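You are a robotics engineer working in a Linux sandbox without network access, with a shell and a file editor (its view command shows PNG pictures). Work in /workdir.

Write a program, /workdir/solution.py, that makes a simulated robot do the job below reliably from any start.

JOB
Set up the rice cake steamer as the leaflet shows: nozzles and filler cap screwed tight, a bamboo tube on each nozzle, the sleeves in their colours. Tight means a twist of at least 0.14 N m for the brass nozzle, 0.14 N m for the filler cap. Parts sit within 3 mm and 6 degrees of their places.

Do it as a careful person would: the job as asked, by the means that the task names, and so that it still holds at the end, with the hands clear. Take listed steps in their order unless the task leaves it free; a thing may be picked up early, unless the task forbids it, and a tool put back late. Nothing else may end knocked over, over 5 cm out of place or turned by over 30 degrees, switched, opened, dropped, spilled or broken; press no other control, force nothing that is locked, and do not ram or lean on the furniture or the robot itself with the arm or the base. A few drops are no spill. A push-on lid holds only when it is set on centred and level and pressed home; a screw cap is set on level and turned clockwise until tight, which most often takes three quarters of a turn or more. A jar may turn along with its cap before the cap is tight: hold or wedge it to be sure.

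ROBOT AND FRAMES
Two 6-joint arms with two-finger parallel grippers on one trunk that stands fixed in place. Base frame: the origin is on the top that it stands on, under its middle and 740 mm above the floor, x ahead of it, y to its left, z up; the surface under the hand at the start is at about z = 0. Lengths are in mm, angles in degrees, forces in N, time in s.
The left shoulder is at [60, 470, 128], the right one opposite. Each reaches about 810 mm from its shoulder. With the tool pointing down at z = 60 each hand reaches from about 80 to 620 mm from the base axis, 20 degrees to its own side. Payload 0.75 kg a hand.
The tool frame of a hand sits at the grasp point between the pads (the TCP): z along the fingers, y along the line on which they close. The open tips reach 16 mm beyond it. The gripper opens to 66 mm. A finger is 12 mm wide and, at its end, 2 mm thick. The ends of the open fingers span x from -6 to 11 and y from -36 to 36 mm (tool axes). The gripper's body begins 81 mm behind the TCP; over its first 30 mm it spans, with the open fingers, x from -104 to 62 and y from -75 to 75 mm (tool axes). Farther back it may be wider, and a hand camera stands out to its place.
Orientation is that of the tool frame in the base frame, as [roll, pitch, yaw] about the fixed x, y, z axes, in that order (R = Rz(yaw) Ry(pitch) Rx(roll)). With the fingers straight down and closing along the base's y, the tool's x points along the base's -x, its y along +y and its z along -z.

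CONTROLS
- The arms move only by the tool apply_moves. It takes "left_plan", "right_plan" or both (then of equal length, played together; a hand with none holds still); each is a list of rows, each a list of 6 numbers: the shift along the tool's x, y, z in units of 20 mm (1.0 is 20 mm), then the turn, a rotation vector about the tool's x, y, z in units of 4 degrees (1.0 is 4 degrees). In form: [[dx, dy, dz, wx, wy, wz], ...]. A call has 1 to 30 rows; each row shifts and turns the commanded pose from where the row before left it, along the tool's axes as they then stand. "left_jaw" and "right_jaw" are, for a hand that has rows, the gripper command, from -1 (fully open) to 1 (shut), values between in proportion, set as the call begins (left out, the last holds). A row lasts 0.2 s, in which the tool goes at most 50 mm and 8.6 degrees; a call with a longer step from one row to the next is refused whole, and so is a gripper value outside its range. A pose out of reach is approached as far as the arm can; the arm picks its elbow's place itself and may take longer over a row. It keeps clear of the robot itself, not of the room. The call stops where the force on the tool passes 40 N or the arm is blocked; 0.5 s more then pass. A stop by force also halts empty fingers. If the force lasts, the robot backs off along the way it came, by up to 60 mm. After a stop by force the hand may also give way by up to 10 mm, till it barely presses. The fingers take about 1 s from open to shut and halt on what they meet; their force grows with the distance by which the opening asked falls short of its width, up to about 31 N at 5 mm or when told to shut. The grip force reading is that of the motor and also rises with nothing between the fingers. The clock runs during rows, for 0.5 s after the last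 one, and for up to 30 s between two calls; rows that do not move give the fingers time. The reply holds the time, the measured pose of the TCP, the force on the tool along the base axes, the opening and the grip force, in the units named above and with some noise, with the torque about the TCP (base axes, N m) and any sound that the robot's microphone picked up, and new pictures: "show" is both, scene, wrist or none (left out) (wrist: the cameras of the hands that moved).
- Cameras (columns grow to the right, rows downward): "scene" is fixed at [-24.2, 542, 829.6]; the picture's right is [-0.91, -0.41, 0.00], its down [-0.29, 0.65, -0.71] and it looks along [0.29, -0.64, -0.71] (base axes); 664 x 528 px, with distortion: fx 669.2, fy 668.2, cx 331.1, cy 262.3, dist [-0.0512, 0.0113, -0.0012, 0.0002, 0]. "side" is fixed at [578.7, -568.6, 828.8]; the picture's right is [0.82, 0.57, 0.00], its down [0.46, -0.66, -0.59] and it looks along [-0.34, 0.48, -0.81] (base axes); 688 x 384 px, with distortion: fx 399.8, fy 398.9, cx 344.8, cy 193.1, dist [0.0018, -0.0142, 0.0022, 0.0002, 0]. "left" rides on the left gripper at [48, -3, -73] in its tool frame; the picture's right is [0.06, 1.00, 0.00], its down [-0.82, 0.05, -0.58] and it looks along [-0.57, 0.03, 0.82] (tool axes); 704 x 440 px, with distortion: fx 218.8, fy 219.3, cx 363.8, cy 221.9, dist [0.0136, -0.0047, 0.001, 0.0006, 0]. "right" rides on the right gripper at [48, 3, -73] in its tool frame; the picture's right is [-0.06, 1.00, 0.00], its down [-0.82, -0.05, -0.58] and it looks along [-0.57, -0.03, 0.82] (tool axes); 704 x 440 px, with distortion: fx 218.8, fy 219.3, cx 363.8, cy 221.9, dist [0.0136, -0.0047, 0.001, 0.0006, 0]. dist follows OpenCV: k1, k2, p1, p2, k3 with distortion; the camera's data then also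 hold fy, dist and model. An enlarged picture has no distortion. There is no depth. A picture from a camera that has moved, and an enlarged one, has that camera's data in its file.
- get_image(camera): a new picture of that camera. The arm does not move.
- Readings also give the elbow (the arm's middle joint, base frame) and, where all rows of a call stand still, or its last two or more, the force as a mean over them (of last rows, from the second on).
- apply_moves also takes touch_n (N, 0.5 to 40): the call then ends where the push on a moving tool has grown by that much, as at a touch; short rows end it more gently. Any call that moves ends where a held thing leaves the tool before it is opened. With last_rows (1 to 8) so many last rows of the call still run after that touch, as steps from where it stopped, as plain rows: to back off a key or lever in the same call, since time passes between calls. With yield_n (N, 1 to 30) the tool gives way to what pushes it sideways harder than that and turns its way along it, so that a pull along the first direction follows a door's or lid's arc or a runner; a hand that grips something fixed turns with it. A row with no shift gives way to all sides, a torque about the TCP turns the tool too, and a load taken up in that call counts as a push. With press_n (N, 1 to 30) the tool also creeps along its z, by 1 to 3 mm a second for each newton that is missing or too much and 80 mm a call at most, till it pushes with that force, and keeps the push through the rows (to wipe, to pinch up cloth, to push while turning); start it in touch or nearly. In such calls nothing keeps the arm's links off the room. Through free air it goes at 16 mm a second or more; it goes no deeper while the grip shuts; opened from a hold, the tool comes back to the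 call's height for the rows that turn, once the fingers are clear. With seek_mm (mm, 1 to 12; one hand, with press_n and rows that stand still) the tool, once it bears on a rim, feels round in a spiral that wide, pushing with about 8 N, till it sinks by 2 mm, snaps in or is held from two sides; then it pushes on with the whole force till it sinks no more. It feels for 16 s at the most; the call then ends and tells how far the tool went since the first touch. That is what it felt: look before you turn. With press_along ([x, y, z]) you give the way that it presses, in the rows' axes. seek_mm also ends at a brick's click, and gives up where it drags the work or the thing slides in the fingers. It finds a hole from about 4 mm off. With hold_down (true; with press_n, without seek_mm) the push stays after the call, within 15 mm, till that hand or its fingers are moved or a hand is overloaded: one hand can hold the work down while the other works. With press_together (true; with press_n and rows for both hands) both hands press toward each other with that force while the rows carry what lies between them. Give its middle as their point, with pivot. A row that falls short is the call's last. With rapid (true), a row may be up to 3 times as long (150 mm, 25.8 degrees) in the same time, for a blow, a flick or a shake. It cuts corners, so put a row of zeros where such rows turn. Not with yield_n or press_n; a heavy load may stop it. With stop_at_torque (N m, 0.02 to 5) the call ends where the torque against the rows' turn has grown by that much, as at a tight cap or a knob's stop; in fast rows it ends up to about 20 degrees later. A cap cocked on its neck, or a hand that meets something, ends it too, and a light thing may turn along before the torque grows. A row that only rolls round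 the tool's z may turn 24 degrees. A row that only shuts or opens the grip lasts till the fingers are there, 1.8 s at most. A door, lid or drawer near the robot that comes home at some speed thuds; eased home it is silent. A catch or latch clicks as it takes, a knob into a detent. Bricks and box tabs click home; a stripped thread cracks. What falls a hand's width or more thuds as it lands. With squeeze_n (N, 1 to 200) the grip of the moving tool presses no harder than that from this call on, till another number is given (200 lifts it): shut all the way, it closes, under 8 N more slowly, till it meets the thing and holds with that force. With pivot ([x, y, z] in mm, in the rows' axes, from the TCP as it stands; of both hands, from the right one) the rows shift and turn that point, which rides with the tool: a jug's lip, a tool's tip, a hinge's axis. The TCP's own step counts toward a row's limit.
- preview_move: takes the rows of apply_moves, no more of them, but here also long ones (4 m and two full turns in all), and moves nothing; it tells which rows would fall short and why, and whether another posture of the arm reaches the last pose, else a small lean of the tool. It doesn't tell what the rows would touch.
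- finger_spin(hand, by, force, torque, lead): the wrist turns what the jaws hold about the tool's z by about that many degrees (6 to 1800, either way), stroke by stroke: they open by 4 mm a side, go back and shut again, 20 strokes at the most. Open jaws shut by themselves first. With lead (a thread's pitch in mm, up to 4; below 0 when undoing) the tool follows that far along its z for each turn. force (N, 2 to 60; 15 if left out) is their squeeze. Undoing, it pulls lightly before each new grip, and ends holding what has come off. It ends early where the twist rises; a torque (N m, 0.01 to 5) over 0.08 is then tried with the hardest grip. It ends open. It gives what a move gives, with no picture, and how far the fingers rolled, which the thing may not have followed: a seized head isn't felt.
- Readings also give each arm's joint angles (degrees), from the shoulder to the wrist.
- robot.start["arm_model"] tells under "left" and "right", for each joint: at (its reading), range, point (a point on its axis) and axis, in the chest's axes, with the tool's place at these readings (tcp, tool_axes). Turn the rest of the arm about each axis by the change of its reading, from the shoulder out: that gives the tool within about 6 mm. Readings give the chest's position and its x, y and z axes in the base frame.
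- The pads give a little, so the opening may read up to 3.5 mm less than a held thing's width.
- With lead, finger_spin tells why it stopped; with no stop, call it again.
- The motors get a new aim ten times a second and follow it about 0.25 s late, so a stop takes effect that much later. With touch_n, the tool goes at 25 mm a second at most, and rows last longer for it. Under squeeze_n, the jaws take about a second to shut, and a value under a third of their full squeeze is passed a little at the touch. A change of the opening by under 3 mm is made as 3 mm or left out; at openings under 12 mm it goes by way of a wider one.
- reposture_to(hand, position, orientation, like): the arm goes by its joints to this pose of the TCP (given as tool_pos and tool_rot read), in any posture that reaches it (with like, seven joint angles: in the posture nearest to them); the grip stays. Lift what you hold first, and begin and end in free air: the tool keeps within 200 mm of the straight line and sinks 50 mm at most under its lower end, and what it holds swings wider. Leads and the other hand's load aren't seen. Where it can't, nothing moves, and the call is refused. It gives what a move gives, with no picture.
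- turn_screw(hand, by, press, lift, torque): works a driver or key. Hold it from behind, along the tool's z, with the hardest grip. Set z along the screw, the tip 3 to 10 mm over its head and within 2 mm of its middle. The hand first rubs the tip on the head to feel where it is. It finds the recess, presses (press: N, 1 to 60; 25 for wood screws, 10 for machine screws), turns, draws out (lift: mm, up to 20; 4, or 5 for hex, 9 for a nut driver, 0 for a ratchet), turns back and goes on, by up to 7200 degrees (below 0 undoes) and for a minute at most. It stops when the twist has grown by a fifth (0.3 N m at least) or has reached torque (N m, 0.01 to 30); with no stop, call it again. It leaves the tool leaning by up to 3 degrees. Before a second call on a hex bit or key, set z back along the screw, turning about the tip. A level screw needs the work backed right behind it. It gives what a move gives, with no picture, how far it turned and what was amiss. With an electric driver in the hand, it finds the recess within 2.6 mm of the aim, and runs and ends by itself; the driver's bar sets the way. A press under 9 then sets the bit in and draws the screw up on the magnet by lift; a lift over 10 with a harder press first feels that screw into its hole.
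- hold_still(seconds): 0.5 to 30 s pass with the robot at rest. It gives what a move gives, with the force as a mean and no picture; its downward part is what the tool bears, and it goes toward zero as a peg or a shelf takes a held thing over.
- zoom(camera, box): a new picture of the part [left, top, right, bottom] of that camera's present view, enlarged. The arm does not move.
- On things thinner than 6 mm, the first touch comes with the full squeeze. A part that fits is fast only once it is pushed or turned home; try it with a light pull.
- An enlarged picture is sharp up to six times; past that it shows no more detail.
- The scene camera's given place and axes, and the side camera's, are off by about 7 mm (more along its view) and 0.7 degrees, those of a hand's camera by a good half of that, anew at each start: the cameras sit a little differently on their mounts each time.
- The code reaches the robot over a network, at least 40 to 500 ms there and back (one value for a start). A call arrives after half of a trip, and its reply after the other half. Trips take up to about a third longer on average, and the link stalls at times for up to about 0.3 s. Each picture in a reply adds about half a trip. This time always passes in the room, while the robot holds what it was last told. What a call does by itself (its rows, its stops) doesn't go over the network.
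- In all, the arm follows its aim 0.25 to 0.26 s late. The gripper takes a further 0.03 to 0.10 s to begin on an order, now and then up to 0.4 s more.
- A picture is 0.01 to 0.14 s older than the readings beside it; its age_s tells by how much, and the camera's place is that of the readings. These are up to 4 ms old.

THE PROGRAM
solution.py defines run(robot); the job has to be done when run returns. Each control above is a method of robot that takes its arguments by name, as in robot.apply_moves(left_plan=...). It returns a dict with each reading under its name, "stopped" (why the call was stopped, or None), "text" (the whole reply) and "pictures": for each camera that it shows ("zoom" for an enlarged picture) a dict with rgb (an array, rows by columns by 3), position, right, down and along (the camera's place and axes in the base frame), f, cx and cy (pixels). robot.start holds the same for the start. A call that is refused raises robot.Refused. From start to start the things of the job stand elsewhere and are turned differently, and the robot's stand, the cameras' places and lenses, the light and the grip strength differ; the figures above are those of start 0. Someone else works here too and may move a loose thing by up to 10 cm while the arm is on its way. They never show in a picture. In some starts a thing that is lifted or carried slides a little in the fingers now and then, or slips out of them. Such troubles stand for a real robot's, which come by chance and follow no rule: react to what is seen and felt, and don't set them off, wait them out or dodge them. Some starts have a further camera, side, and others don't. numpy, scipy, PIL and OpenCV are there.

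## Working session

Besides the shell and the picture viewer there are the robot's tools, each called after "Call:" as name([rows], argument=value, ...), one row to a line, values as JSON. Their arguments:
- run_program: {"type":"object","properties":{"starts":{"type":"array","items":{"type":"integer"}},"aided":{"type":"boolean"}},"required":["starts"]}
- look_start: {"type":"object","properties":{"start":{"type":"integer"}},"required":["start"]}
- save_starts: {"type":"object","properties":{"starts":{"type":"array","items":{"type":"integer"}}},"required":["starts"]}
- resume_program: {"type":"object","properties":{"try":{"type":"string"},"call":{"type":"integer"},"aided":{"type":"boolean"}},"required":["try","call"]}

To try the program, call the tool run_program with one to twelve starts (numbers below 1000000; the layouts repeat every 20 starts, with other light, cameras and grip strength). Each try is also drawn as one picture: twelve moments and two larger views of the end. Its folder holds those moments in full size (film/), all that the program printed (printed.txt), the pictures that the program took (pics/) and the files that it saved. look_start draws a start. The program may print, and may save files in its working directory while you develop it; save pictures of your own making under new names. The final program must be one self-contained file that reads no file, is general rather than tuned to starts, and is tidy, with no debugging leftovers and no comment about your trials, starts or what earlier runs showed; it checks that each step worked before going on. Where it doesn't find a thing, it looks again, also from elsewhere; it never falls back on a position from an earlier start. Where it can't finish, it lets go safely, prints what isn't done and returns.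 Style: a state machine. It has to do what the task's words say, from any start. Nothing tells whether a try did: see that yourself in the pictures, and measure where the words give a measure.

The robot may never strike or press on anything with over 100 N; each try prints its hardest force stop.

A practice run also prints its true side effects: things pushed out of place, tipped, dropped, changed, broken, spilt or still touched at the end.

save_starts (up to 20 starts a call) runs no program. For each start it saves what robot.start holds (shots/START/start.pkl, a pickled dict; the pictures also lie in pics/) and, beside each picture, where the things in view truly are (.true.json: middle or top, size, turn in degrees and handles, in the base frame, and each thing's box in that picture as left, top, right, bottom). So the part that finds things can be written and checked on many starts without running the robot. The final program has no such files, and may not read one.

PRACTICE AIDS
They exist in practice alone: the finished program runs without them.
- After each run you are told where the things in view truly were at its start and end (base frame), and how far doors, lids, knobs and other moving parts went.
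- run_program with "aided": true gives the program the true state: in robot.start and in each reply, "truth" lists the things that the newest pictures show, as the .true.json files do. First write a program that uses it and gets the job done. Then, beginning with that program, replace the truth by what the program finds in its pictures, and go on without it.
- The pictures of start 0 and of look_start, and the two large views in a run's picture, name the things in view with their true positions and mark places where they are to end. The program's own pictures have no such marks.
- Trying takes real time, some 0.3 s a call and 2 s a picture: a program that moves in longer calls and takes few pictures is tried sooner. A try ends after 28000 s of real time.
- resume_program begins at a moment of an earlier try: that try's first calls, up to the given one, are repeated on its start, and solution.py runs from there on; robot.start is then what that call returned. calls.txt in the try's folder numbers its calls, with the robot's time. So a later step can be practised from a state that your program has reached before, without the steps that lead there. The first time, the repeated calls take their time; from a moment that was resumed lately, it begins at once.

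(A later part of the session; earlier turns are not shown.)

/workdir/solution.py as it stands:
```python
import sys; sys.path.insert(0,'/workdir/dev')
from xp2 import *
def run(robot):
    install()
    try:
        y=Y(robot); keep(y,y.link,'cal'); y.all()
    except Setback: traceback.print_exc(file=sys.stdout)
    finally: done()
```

View /workdir/v/a.png

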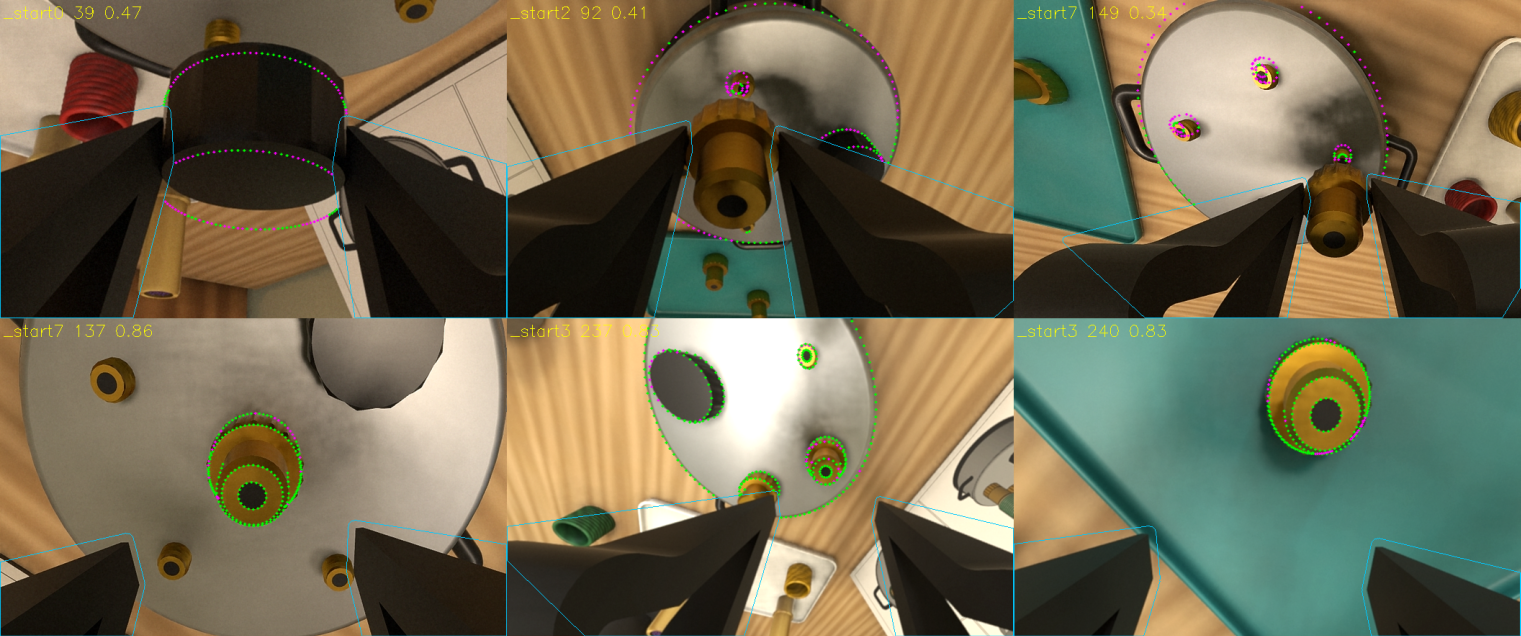

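```bash
cd /workdir && wc -l src/*.py dev/*.py && cat build.py
```

```text
   138 src/10_geometry.py
   282 src/20_fit.py
    51 src/30_shapes.py
   278 src/40_arm.py
   149 src/50_scene.py
    51 src/60_eyes.py
   165 src/70_hands.py
    46 dev/base.py
  1126 dev/core.py
    72 dev/dbg.py
    32 dev/dims.py
    24 dev/dv.py
   143 dev/fit.py
    23 dev/fita.py
    26 dev/fitb.py
    20 dev/kin.py
    23 dev/lag.py
    25 dev/lag2.py
     6 dev/layouts.py
    12 dev/plot.py
    19 dev/shapes.py
     8 dev/sv.py
     6 dev/t1.py
    26 dev/t2.py
    24 dev/tune.py
    56 dev/vis.py
   119 dev/xp.py
    57 dev/xp2.py
  3007 total
import glob,sys
open('/workdir/dev/core.py','w').write('\n\n'.join(open(f).read() for f in sorted(glob.glob('/workdir/src/*.py'))))
if 'final' in sys.argv: open('/workdir/solution.py','w').write(open('/workdir/dev/core.py').read())
```

```bash
cd /workdir && cat src/10_geometry.py src/20_fit.py src/30_shapes.py
```

```text
"""Sets up the rice cake steamer: filler cap, nozzles, tubes, sleeves.

Lengths are in mm and angles in radians. A pose is a 4 x 4 matrix, in the base frame unless said otherwise.
"""
import itertools
from dataclasses import dataclass, field

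import cv2
import numpy as np

DEG = np.pi / 180
UP = np.array([0.0, 0.0, 1.0])


class Setback(Exception):
    """A step did not work; it may be tried again."""


# ---------------------------------------------------------------- geometry

def turn(vector):
    """Rotation matrix of a rotation vector."""
    return cv2.Rodrigues(np.asarray(vector, float))[0]


def turn_of(matrix):
    """Rotation vector of a rotation matrix or pose."""
    return cv2.Rodrigues(np.ascontiguousarray(matrix[:3, :3]))[0].ravel()


def about_y(angle):
    c, s = np.cos(angle), np.sin(angle)
    return np.array([[c, 0, s], [0, 1, 0], [-s, 0, c]])


def about_z(angle):
    c, s = np.cos(angle), np.sin(angle)
    return np.array([[c, -s, 0], [s, c, 0], [0, 0, 1]])


def pose(rotation=None, position=(0, 0, 0)):
    result = np.eye(4)
    result[:3, 3] = position
    if rotation is not None:
        result[:3, :3] = rotation
    return result


def shift(*position):
    return pose(None, position)


def inverse(frame):
    return pose(frame[:3, :3].T, -frame[:3, :3].T @ frame[:3, 3])


def place(frame, points):
    """Points given in a frame, expressed in that frame's parent."""
    return np.asarray(points, float) @ frame[:3, :3].T + frame[:3, 3]


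def nudge(twist, pivot=(0, 0, 0)):
    """The pose that turns by twist[:3] about the pivot and shifts by twist[3:]."""
    rotation = turn(twist[:3])
    return pose(rotation, twist[3:] + pivot - rotation @ pivot)


def twist_of(frame, pivot=(0, 0, 0)):
    return np.r_[turn_of(frame), place(frame, pivot) - pivot]


def unit(vectors):
    return vectors / (np.linalg.norm(vectors, axis=-1, keepdims=True) + 1e-12)


def upright(frame):
    """The nearest pose whose z points straight up."""
    return pose(about_z(heading(frame)), frame[:3, 3])


def aligned(frame, like):
    """The frame, spun about its own z to come nearest to the other."""
    return frame @ pose(about_z(heading(inverse(frame) @ like)))


def heading(frame):
    return np.arctan2(frame[1, 0] - frame[0, 1], frame[0, 0] + frame[1, 1])


def tilt(frame):
    return np.arccos(np.clip(frame[2, 2], -1, 1))


def pointing(azimuth, lean=0.0):
    """Tool orientation: fingers down, leaning toward the azimuth, camera on the other side."""
    return about_z(azimuth) @ about_y(-lean) @ np.diag([-1.0, 1.0, -1.0])


# ---------------------------------------------------------------- arm kinematics

UPPER_ARM = np.array([59.55, 0.0, 300.0])
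FOREARM = 300.0
HAND = 199.7
JOINT_LOW = np.array([-172, -100, 20, -150, 12, -172]) * DEG
JOINT_HIGH = np.array([172, 68, 172, 150, 123, 172]) * DEG


def chain(shoulder, joints):
    """Tool pose, and a point on and the direction of each joint's axis."""
    waist = about_z(joints[0])
    forearm = waist @ about_y(joints[1] + joints[2])
    rolled = forearm @ about_z(joints[3])
    hand = rolled @ about_y(joints[4]) @ about_z(joints[5])
    elbow = shoulder + waist @ about_y(joints[1]) @ UPPER_ARM
    wrist = elbow + forearm[:, 2] * FOREARM
    points = np.array([shoulder, shoulder, elbow, wrist, wrist, wrist])
    axes = np.array([UP, waist[:, 1], waist[:, 1], forearm[:, 2], rolled[:, 1], hand[:, 2]])
    return pose(hand, wrist + hand[:, 2] * HAND), points, axes


def joints_for(shoulder, tool):
    """Elbow-up joint angles for a tool pose; stretched toward it where it is too far."""
    wrist = tool[:3, 3] - tool[:3, 2] * HAND - shoulder
    upper, crank = np.linalg.norm(UPPER_ARM), np.arctan2(UPPER_ARM[0], UPPER_ARM[2])
    bend = np.arccos(np.clip((wrist @ wrist - upper ** 2 - FOREARM ** 2) / (2 * upper * FOREARM), -1, 1))
    waist = np.arctan2(wrist[1], wrist[0])
    pitch = (np.arctan2(np.hypot(*wrist[:2]), wrist[2])
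             - np.arctan2(FOREARM * np.sin(bend), upper + FOREARM * np.cos(bend)))
    hand = (about_z(waist) @ about_y(pitch + bend)).T @ tool[:3, :3]
    return np.array([waist, pitch - crank, bend + crank, np.arctan2(hand[1, 2], hand[0, 2]),
                     tilt(hand), np.arctan2(hand[2, 1], -hand[2, 0])])


def strain(joints):
    """How awkward a posture is: stretched, folded, or with the wrist twisted or near its ends."""
    bend, roll, wrist, spin = np.degrees(joints[2:])
    return (max(0, (62 - bend) / 18) ** 2 + max(0, (bend - 150) / 15) ** 2 + (roll / 70) ** 2
            + max(0, (35 - wrist) / 12) ** 2 + max(0, (wrist - 112) / 10) ** 2 + (spin / 150) ** 2)
# ---------------------------------------------------------------- pictures and outline fitting

# Kinds of edge: the colour direction in which the inner side differs from the outer one.
ANY, BRASS, BORE, DARK, RICE = range(5)
EDGE_COLOURS = unit(np.array([(0, 0, 0), (.45, .15, -.88), (-.8, -.6, 0), (-1, -1, -1), (-.7, -.7, 0)], np.float32))


class View:
    """An undistorted picture with its camera's pose."""

    def __init__(self, picture):
        self.f, self.middle = picture["f"], np.array([picture["cx"], picture["cy"]])
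        rgb = picture["rgb"]
        if picture.get("dist") is not None:
            ideal = np.array([[self.f, 0, picture["cx"]], [0, self.f, picture["cy"]], [0, 0, 1]])
            real = ideal.copy()
            real[1, 1] = picture["fy"]
            rgb = cv2.undistort(rgb, real, np.array(picture["dist"]), None, ideal)
        self.image = rgb.astype(np.float32)
        self.size = np.array(rgb.shape[1::-1])
        u, _, v = np.linalg.svd(np.array([picture["right"], picture["down"], picture["along"]]).T)
        self.pose = pose(u @ v, picture["position"])
        self.masked = np.zeros(rgb.shape[:2], np.uint8)
        self.joints = None
        self.maps = {}

    def pixels(self, local):
        return self.middle + self.f * local[..., :2] / np.maximum(local[..., 2:], 1.0)

    def project(self, points):
        return self.pixels(place(inverse(self.pose), points))

    def rays(self, pixels):
        flat = (np.asarray(pixels, float) - self.middle) / self.f
        return np.concatenate([flat, np.ones(flat.shape[:-1] + (1,))], -1) @ self.pose[:3, :3].T

    def at_height(self, pixels, z):
        rays = self.rays(pixels)
        return self.pose[:3, 3] + rays * (z - self.pose[2, 3]) / np.minimum(rays[..., 2:], -1e-3)

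    def shows(self, pixels):
        inside = ((pixels > 3) & (pixels < self.size - 4)).all(-1)
        column, row = np.moveaxis(np.clip(pixels, 0, self.size - 1).astype(int), -1, 0)
        return inside & (self.masked[row, column] == 0)

    def colours(self, pixels):
        grid = pixels.astype(np.float32).reshape(len(pixels), -1, 2)
        found = cv2.remap(self.image, grid, None, cv2.INTER_LINEAR, borderMode=cv2.BORDER_REPLICATE)
        return found.reshape(pixels.shape[:-1] + (3,))

    def mask(self, points, margin):
        """Leaves the hull of these points out of all fits."""
        hull = cv2.convexHull(np.clip(self.project(points), -2e4, 2e4).astype(np.int32))
        cv2.fillConvexPoly(self.masked, hull, 1)
        cv2.polylines(self.masked, [hull], True, 1, int(2 * margin) + 1)


class Solid:
    """Body of revolution. Its profile of (r, z[, kind of a visible crease]) runs over the top, outward and down."""

    def __init__(self, profile, kind=ANY, hollow=0.0):
        self.rz = np.array([point[:2] for point in profile], float)
        self.creases = [point[2] if len(point) > 2 else None for point in profile]
        self.kind, self.hollow = kind, hollow
        steps = np.diff(self.rz, axis=0)
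        self.lengths, self.along = np.linalg.norm(steps, axis=1), unit(steps)
        self.normals = self.along[:, ::-1] * [-1, 1]
        self.radius, self.low, self.high = self.rz[:, 0].max(), self.rz[:, 1].min(), self.rz[:, 1].max()
        wall = [i for i in range(self.rz[:, 1].argmax(), len(steps)) if steps[i, 1] < 0]
        self.wall = np.array([self.rz[i + j] + [0, 2e-3 * j - 1e-3] for i in wall for j in (0, 1)])[::-1]

    def contains(self, points, margin):
        r, z = np.hypot(points[..., 0], points[..., 1]), points[..., 2]
        within = r < np.interp(z, self.wall[:, 1], self.wall[:, 0]) + margin
        if self.hollow:
            within &= r > self.hollow - margin
        return within & (z > self.low - margin) & (z < self.high + margin)

    def hides(self, points, eye, margin):
        """Which of the points it screens from the eye (all in its own frame)."""
        rays = unit(eye - points)
        a, b = (rays[:, :2] ** 2).sum(1) + 1e-9, (points[:, :2] * rays[:, :2]).sum(1)
        root = b * b - a * ((points[:, :2] ** 2).sum(1) - (self.radius + max(margin, 0)) ** 2)
        half = np.sqrt(np.maximum(root, 0))
        ends = np.array([self.low - margin, self.high + margin])
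        levels = (ends - points[:, 2:]) / np.where(abs(rays[:, 2:]) < 1e-6, 1e-6, rays[:, 2:])
        near = np.maximum(np.maximum((-b - half) / a, levels.min(1)), 1.0)
        far = np.minimum(np.minimum((half - b) / a, levels.max(1)), np.linalg.norm(eye - points, axis=1))
        crossed = (root > 0) & (far > near)
        spans = near[crossed, None] + (far - near)[crossed, None] * np.linspace(0.02, 0.98, 20)
        crossed[crossed] = self.contains(points[crossed, None] + spans[..., None] * rays[crossed, None], margin).any(1)
        return crossed

    def edges(self, eye, step):
        """Points, tangents, outward directions and kinds of the edges that face the eye."""
        found = []
        away, bearing = max(np.hypot(*eye[:2]), 1e-6), np.arctan2(eye[1], eye[0])
        for i in range(1, len(self.rz) - 1):
            r, z = self.rz[i]
            count = int(np.clip(2 * np.pi * r / step, 14, 110))
            out = circle(count, bearing + np.pi / count)
            before, after = (n[0] * (out @ eye - r) + n[1] * (eye[2] - z) > 0 for n in self.normals[i - 1:i + 1])
            rim = (before != after) & (self.along[i] @ self.normals[i - 1] < -1e-6)
            cases = [(rim, self.normals[i - 1] + self.normals[i], self.kind)]
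            if self.creases[i] is not None:
                cases.append((before & after, self.along[i - 1] + self.along[i], self.creases[i]))
            for chosen, outward, kind in cases:
                u = out[chosen]
                found.append((u * r + UP * z, u[:, [1, 0, 2]] * [-1, 1, 0], u * outward[0] + UP * outward[1],
                              np.full(len(u), kind)))
        for (r, z), (nr, nz), along, length in zip(self.rz, self.normals, self.along, self.lengths):
            grazing = (nr * r + nz * (z - eye[2])) / (max(nr, 0.5) * away)
            if nr < 0.5 or length < 0.6 * step or abs(grazing) > 0.97:
                continue
            count = int(max(1, length / step * away / np.hypot(away, eye[2] - z)))
            rz = [r, z] + np.outer((np.arange(count) + 0.5) / count * length, along)
            for side in (1, -1):
                u = circle(1, bearing + side * np.arccos(grazing)).repeat(count, 0)
                found.append((u * rz[:, :1] + UP * rz[:, 1:], u * along[0] + UP * along[1], u * nr + UP * nz,
                              np.full(count, self.kind)))
        return [np.concatenate(column) for column in zip(*found)]


class Wire:
    """Straight dark edges, each given by its two ends and its outward direction."""

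    def __init__(self, lines):
        share = np.linspace(0.1, 0.9, 9)[:, None]
        start, end, outward = (np.array(column, float)[:, None] for column in zip(*lines))
        arrays = np.broadcast_arrays(start + (end - start) * share, unit(end - start), outward)
        self.samples = [array.reshape(-1, 3) for array in arrays] + [np.full(len(lines) * len(share), DARK)]

    def edges(self, eye, step):
        return self.samples

    def hides(self, points, eye, margin):
        return np.zeros(len(points), bool)


def circle(count, phase=0.0):
    angles = phase + np.arange(count) * 2 * np.pi / count
    return np.stack([np.cos(angles), np.sin(angles), np.zeros(count)], 1)


@dataclass
class Fit:
    """A body's pose as a picture shows it; marks rate the edge samples from 0 to 1."""
    pose: np.ndarray
    marks: np.ndarray
    points: np.ndarray
    pieces: np.ndarray
    information: np.ndarray = None

    @property
    def score(self):
        return self.marks.sum() / max(len(self.marks), 20)


def outline(view, body, frame, others=(), spacing=5.0):
    """Visible edge samples of a body, a list of (shape, offset). Others, of (shape, pose), may hide some."""
    local = inverse(view.pose) @ frame
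    eye = inverse(local)[:3, 3]
    found = []
    for index, (shape, offset) in enumerate(body):
        points, *rest = shape.edges(eye - offset, spacing * np.linalg.norm(eye - offset) / view.f)
        found.append((points + offset, *rest, np.full(len(points), index)))
    points, tangents, outward, kinds, pieces = (np.concatenate(column) for column in zip(*found))
    seen = view.shows(view.pixels(place(local, points))) & (place(local, points)[:, 2] > 15)
    for shape, offset in body:
        seen[seen] = ~shape.hides(points[seen] - offset, eye - offset, -0.4)
    for shape, other in others:
        into = inverse(other) @ frame
        seen[seen] = ~shape.hides(place(into, points[seen]), place(into, eye), 1.0)
    points = points[seen]
    pixels, ahead, beside = (view.pixels(place(local, points + 0.01 * way))
                             for way in (0, tangents[seen], outward[seen]))
    normals = unit(ahead - pixels)[:, ::-1] * [1, -1]
    normals *= np.where((normals * (beside - pixels)).sum(1) < 0, -1, 1)[:, None]
    return points, pixels, normals, kinds[seen], pieces[seen]


def edge_strength(contrast, brightness):
    return np.tanh(contrast / (4 + 0.14 * brightness))


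def nearest_edges(view, pixels, normals, kinds, reach):
    """Offset along each normal of the likeliest edge within reach, and its strength."""
    step, width = (0.5, 1.0) if reach <= 5 else (1.0, 1.5)
    offsets = np.arange(-reach - step, reach + 1.5 * step, step)
    across = (normals[:, ::-1] * [-1, 1])[:, None]
    inner, outer = (sum(view.colours(pixels[:, None] + normals[:, None] * (offsets[:, None] + side) + k * across)
                        for k in (-1.5, 0, 1.5)) / 3 for side in (-width, width))
    contrast = np.where((kinds == ANY)[:, None], np.linalg.norm(inner - outer, axis=2),
                        np.maximum(((inner - outer) * EDGE_COLOURS[kinds][:, None]).sum(2), 0))
    strength = edge_strength(contrast, (inner + outer).mean(2) / 2)
    peaks = (contrast[:, 1:-1] >= contrast[:, :-2]) & (contrast[:, 1:-1] > contrast[:, 2:])
    merit = (strength + 0.15 * contrast / (contrast.max(1, keepdims=True) + 1e-6))[:, 1:-1]
    merit = merit * peaks * np.exp(-0.5 * (offsets[1:-1] / reach) ** 2)
    rows, best = np.arange(len(pixels)), merit.argmax(1) + 1
    a, b, c = (contrast[rows, best + k] for k in (-1, 0, 1))
    fraction = np.clip(0.5 * (a - c) / np.minimum(a - 2 * b + c, -1e-6), -1, 1)
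    return offsets[best] + step * fraction, np.where(merit.max(1) > 0, strength[rows, best], 0)


def refine(view, body, guess, sigma, others=(), pivot=(0, 0, 0), reaches=(8, 5, 3, 2, 2)):
    """Fits a body's outline. Sigma: how far it may turn about the pivot and shift, along its own axes."""
    frame, stiffness = guess, np.diag(1 / np.asarray(sigma, float) ** 2)
    grain = max(1.0, 0.28 * view.f / np.linalg.norm(place(guess, pivot) - view.pose[:3, 3]))
    for reach in np.multiply(reaches, grain):
        points, pixels, normals, kinds, pieces = outline(view, body, frame, others)
        if len(points) < 10:
            return Fit(frame, np.zeros(len(points)), points, pieces)
        offsets, strengths = nearest_edges(view, pixels, normals, kinds, reach)
        targets, scale = pixels + normals * offsets[:, None], max(0.5, reach / 4)
        for _ in range(4):
            local = inverse(view.pose) @ frame
            seen = place(local, points)
            errors = ((view.pixels(seen) - targets) * normals).sum(1)
            slopes = np.c_[normals, -(normals * seen[:, :2]).sum(1) / seen[:, 2]] * (view.f / seen[:, 2:])
            slopes = slopes @ local[:3, :3]
            jacobian = np.c_[np.cross(points - pivot, slopes), slopes]
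            weights = (strengths / (1 + (errors / scale) ** 2) / (2 * scale)) ** 2
            information = jacobian.T @ (jacobian * weights[:, None])
            pull = jacobian.T @ (weights * errors) + stiffness @ twist_of(inverse(guess) @ frame, pivot)
            frame = frame @ nudge(-np.linalg.solve(information + stiffness, pull), pivot)
    return Fit(frame, strengths / (1 + (errors / (1.2 * grain)) ** 4), points, pieces, information)


def edge_map(view, kind, sector):
    """Where the picture has edges of a kind whose normal lies in a 30 degree sector, at a third of its size."""
    if not view.maps:
        smooth = cv2.GaussianBlur(view.image, (0, 0), 1.2)
        view.maps["slopes"] = [cv2.Sobel(smooth, -1, *order, scale=0.28) for order in ((1, 0), (0, 1))]
        view.maps["brightness"] = smooth.mean(2)
    if (kind, sector) not in view.maps:
        dx, dy = view.maps["slopes"]
        c, s = float(np.cos(sector * 30 * DEG)), float(np.sin(sector * 30 * DEG))
        across, along = -(dx * c + dy * s), dx * s - dy * c
        if kind == ANY:
            contrast = np.sqrt((across * across).sum(2)) - 1.5 * np.sqrt((along * along).sum(2))
        else:
            contrast = across @ EDGE_COLOURS[kind] - 1.5 * abs(along @ EDGE_COLOURS[kind])
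        strength = edge_strength(np.maximum(contrast, 0), view.maps["brightness"]).astype(np.float32) ** 2
        strength = cv2.GaussianBlur(cv2.dilate(strength, np.ones((3, 3))), (0, 0), 1.5)
        view.maps[kind, sector] = np.where(view.masked, 0.15, strength)[::3, ::3].astype(np.float32)
    return view.maps[kind, sector]


def peaks_of(votes, count, window=5):
    """The highest local maxima of a map, as (value, column, row)."""
    tops = np.where(votes == cv2.dilate(votes, np.ones((window, window))), votes, -np.inf)
    best = np.argsort(-tops, axis=None)[:count]
    return [(tops.flat[i], i % votes.shape[1], i // votes.shape[1]) for i in best if np.isfinite(tops.flat[i])]


def slides(view, body, frame, others, reach, count):
    """The shifts in the picture, up to reach pixels, at which a body's outline matches best."""
    _, pixels, normals, kinds, _ = outline(view, body, frame, others, spacing=7.0)
    half = int(reach / 3) + 1
    votes = np.zeros((2 * half + 1, 2 * half + 1), np.float32)
    sectors = np.round(np.arctan2(normals[:, 1], normals[:, 0]) / (30 * DEG)).astype(int)
    sectors %= np.where(kinds == ANY, 6, 12)
    for kind, sector in set(zip(kinds, sectors)):
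        padded = cv2.copyMakeBorder(edge_map(view, kind, sector), half, half + 1, half, half + 1,
                                    cv2.BORDER_CONSTANT, value=0.15)
        for column, row in np.round(pixels[(kinds == kind) & (sectors == sector)] / 3).astype(int):
            votes += padded[row:row + 2 * half + 1, column:column + 2 * half + 1]
    return [3.0 * (np.array(cell) - half) for _, *cell in peaks_of(votes, count)]


def locate(view, body, guess, sigma, reach, others=(), pivot=(0, 0, 0), level=True, count=3):
    """Searches within reach (mm) of the guess: at the same height if level, else at the same distance."""
    centre, eye = place(guess, pivot), view.pose[:3, 3]
    fits = []
    for slide in slides(view, body, guess, others, reach * view.f / np.linalg.norm(centre - eye), count):
        pixel = view.project(centre) + slide
        if level:
            moved = view.at_height(pixel, centre[2])
        else:
            moved = eye + unit(view.rays(pixel)) * np.linalg.norm(centre - eye)
        fits.append(refine(view, body, shift(*moved - centre) @ guess, sigma, others, pivot, (16, 10, 7, 5, 3, 2, 2)))
    return max(fits, key=lambda fit: fit.score)
# ---------------------------------------------------------------- shapes of the things

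# The boiler's frame stands on the table under its middle; x points away from the filler.
SITES = np.array([(13.5, 50.4, 0), (52.15, 0, 0), (13.5, -50.4, 0), (-48.15, 0, 0)])
FILLER = 3
STUD_TOP = 89.0
LID = Solid([(0, 77.2), (80.7, 77.2), (81.8, 76.3), (85.0, 69.6), (0, 69.5)])
STUD = Solid([(0, 89), (2.74, 89, BORE), (4.7, 89), (5, 88.5), (5, 86.5), (5.7, 86), (5.7, 78.6), (0, 78.6)], BRASS)
NECK = Solid([(0, 89), (7.8, 89, BORE), (9.8, 89), (10.7, 87.4), (10.7, 77.9), (0, 77.9)], BRASS)
BOILER_PIVOT = np.array([0, 0, 80.0])

# A part's frame lies in the middle of its foot.
SHAPES = {
    "cap": Solid([(0, 19.5), (17.8, 19.5, ANY), (18.6, 17.5), (18.6, 2), (18, 0), (0, 0)]),
    "nozzle": Solid([(0, 36.5), (4, 36.5, BORE), (8.8, 36.5, ANY), (10.6, 33.1), (10.6, 15.4), (14.9, 15.4, ANY),
                     (15.2, 14.4), (15.2, 0), (0, 0)]),
    "tube": Solid([(0, 110), (10.8, 110, RICE), (14.2, 110, ANY), (15.3, 107.8), (15.3, 37.6), (17.6, 37.5),
                   (17.6, 35.7), (15.3, 34.7), (15.3, 1), (14.3, 0), (0, 0)]),
    "sleeve": Solid([(17.5, 0), (16, 1.5), (16, 38.5), (17.5, 40), (18.9, 40), (20.4, 38.5), (20.4, 1.5), (18.9, 0),
                     (17.5, 0)], hollow=16),
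}
# How high a mounted part's foot stands, and how high it is when it meets what it goes on.
SEATS = {"cap": 78.3, "nozzle": 78.0, "tube": 93.4, "sleeve": 131.0}
RIMS = {"cap": STUD_TOP, "nozzle": STUD_TOP, "tube": 114.5, "sleeve": 203.4}
THREAD_START, THREAD_PITCH = 85.0, 2.0

# The hand, in the tool frame, with y counted outward from a pad.
PINCH = np.array([1.0, 0, 11.0])
FINGERTIPS = np.array([3.5, 0, 14.7])
FINGER_HULL = np.array([(8.8, 0, 14.7), (-1.7, 0, 14.7), (19, 4.5, -33), (19, 23, -33), (28, 5, -45), (28, 26, -47),
                        (-27, 5, -47), (-27, 26, -47), (-22, 23, -33)])
FINGER_EDGES = [((8.8, 0, 14.7), (-1.7, 0, 14.7), (0, -1, 0)), ((8.8, 0, 14.7), (11.4, 6, 1.7), (1, 0, 0.3)),
                ((-1.7, 0, 14.7), (-7.8, 1.8, -0.3), (0, -1, 0))]
# Spheres (x, y, z, radius) that fill a finger and the rest of the hand.
FINGER_SPHERES = np.array([(3.5, 1, 10, 5), (-3, 4, 0, 5), (6, 4, 0, 5), (-8, 8, -12, 7), (8, 8, -12, 7),
                           (-13, 12, -25, 9), (10, 12, -25, 9), (-16, 15, -43, 12), (16, 15, -45, 12),
                           (-9, 16, -62, 14), (9, 16, -62, 14)])
PALM_SPHERES = np.array([(x, y, -86, 17) for x in (-10, 10) for y in (-62, -37, -12, 12, 37, 62)]
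                        + [(52, 0, -81, 12), (32, 0, -87, 10), (-90, 8, -115, 27), (-90, -8, -115, 27),
                           (-55, 0, -125, 18), (-8, 0, -122, 36), (0, 0, -165, 38), (0, 0, -200, 42)])


def both_fingers(points, opening):
    """Points of one finger, for the left and the right one."""
    return [(np.asarray(points, float) + [0, opening / 2, 0]) * [1, side, 1] for side in (1, -1)]


def finger_wire(opening):
    starts, ends, outward = zip(*FINGER_EDGES)
    columns = both_fingers(starts, opening), both_fingers(ends, opening), both_fingers(outward, 0)
    return [(Wire(list(zip(*map(np.concatenate, columns)))), np.zeros(3))]
```

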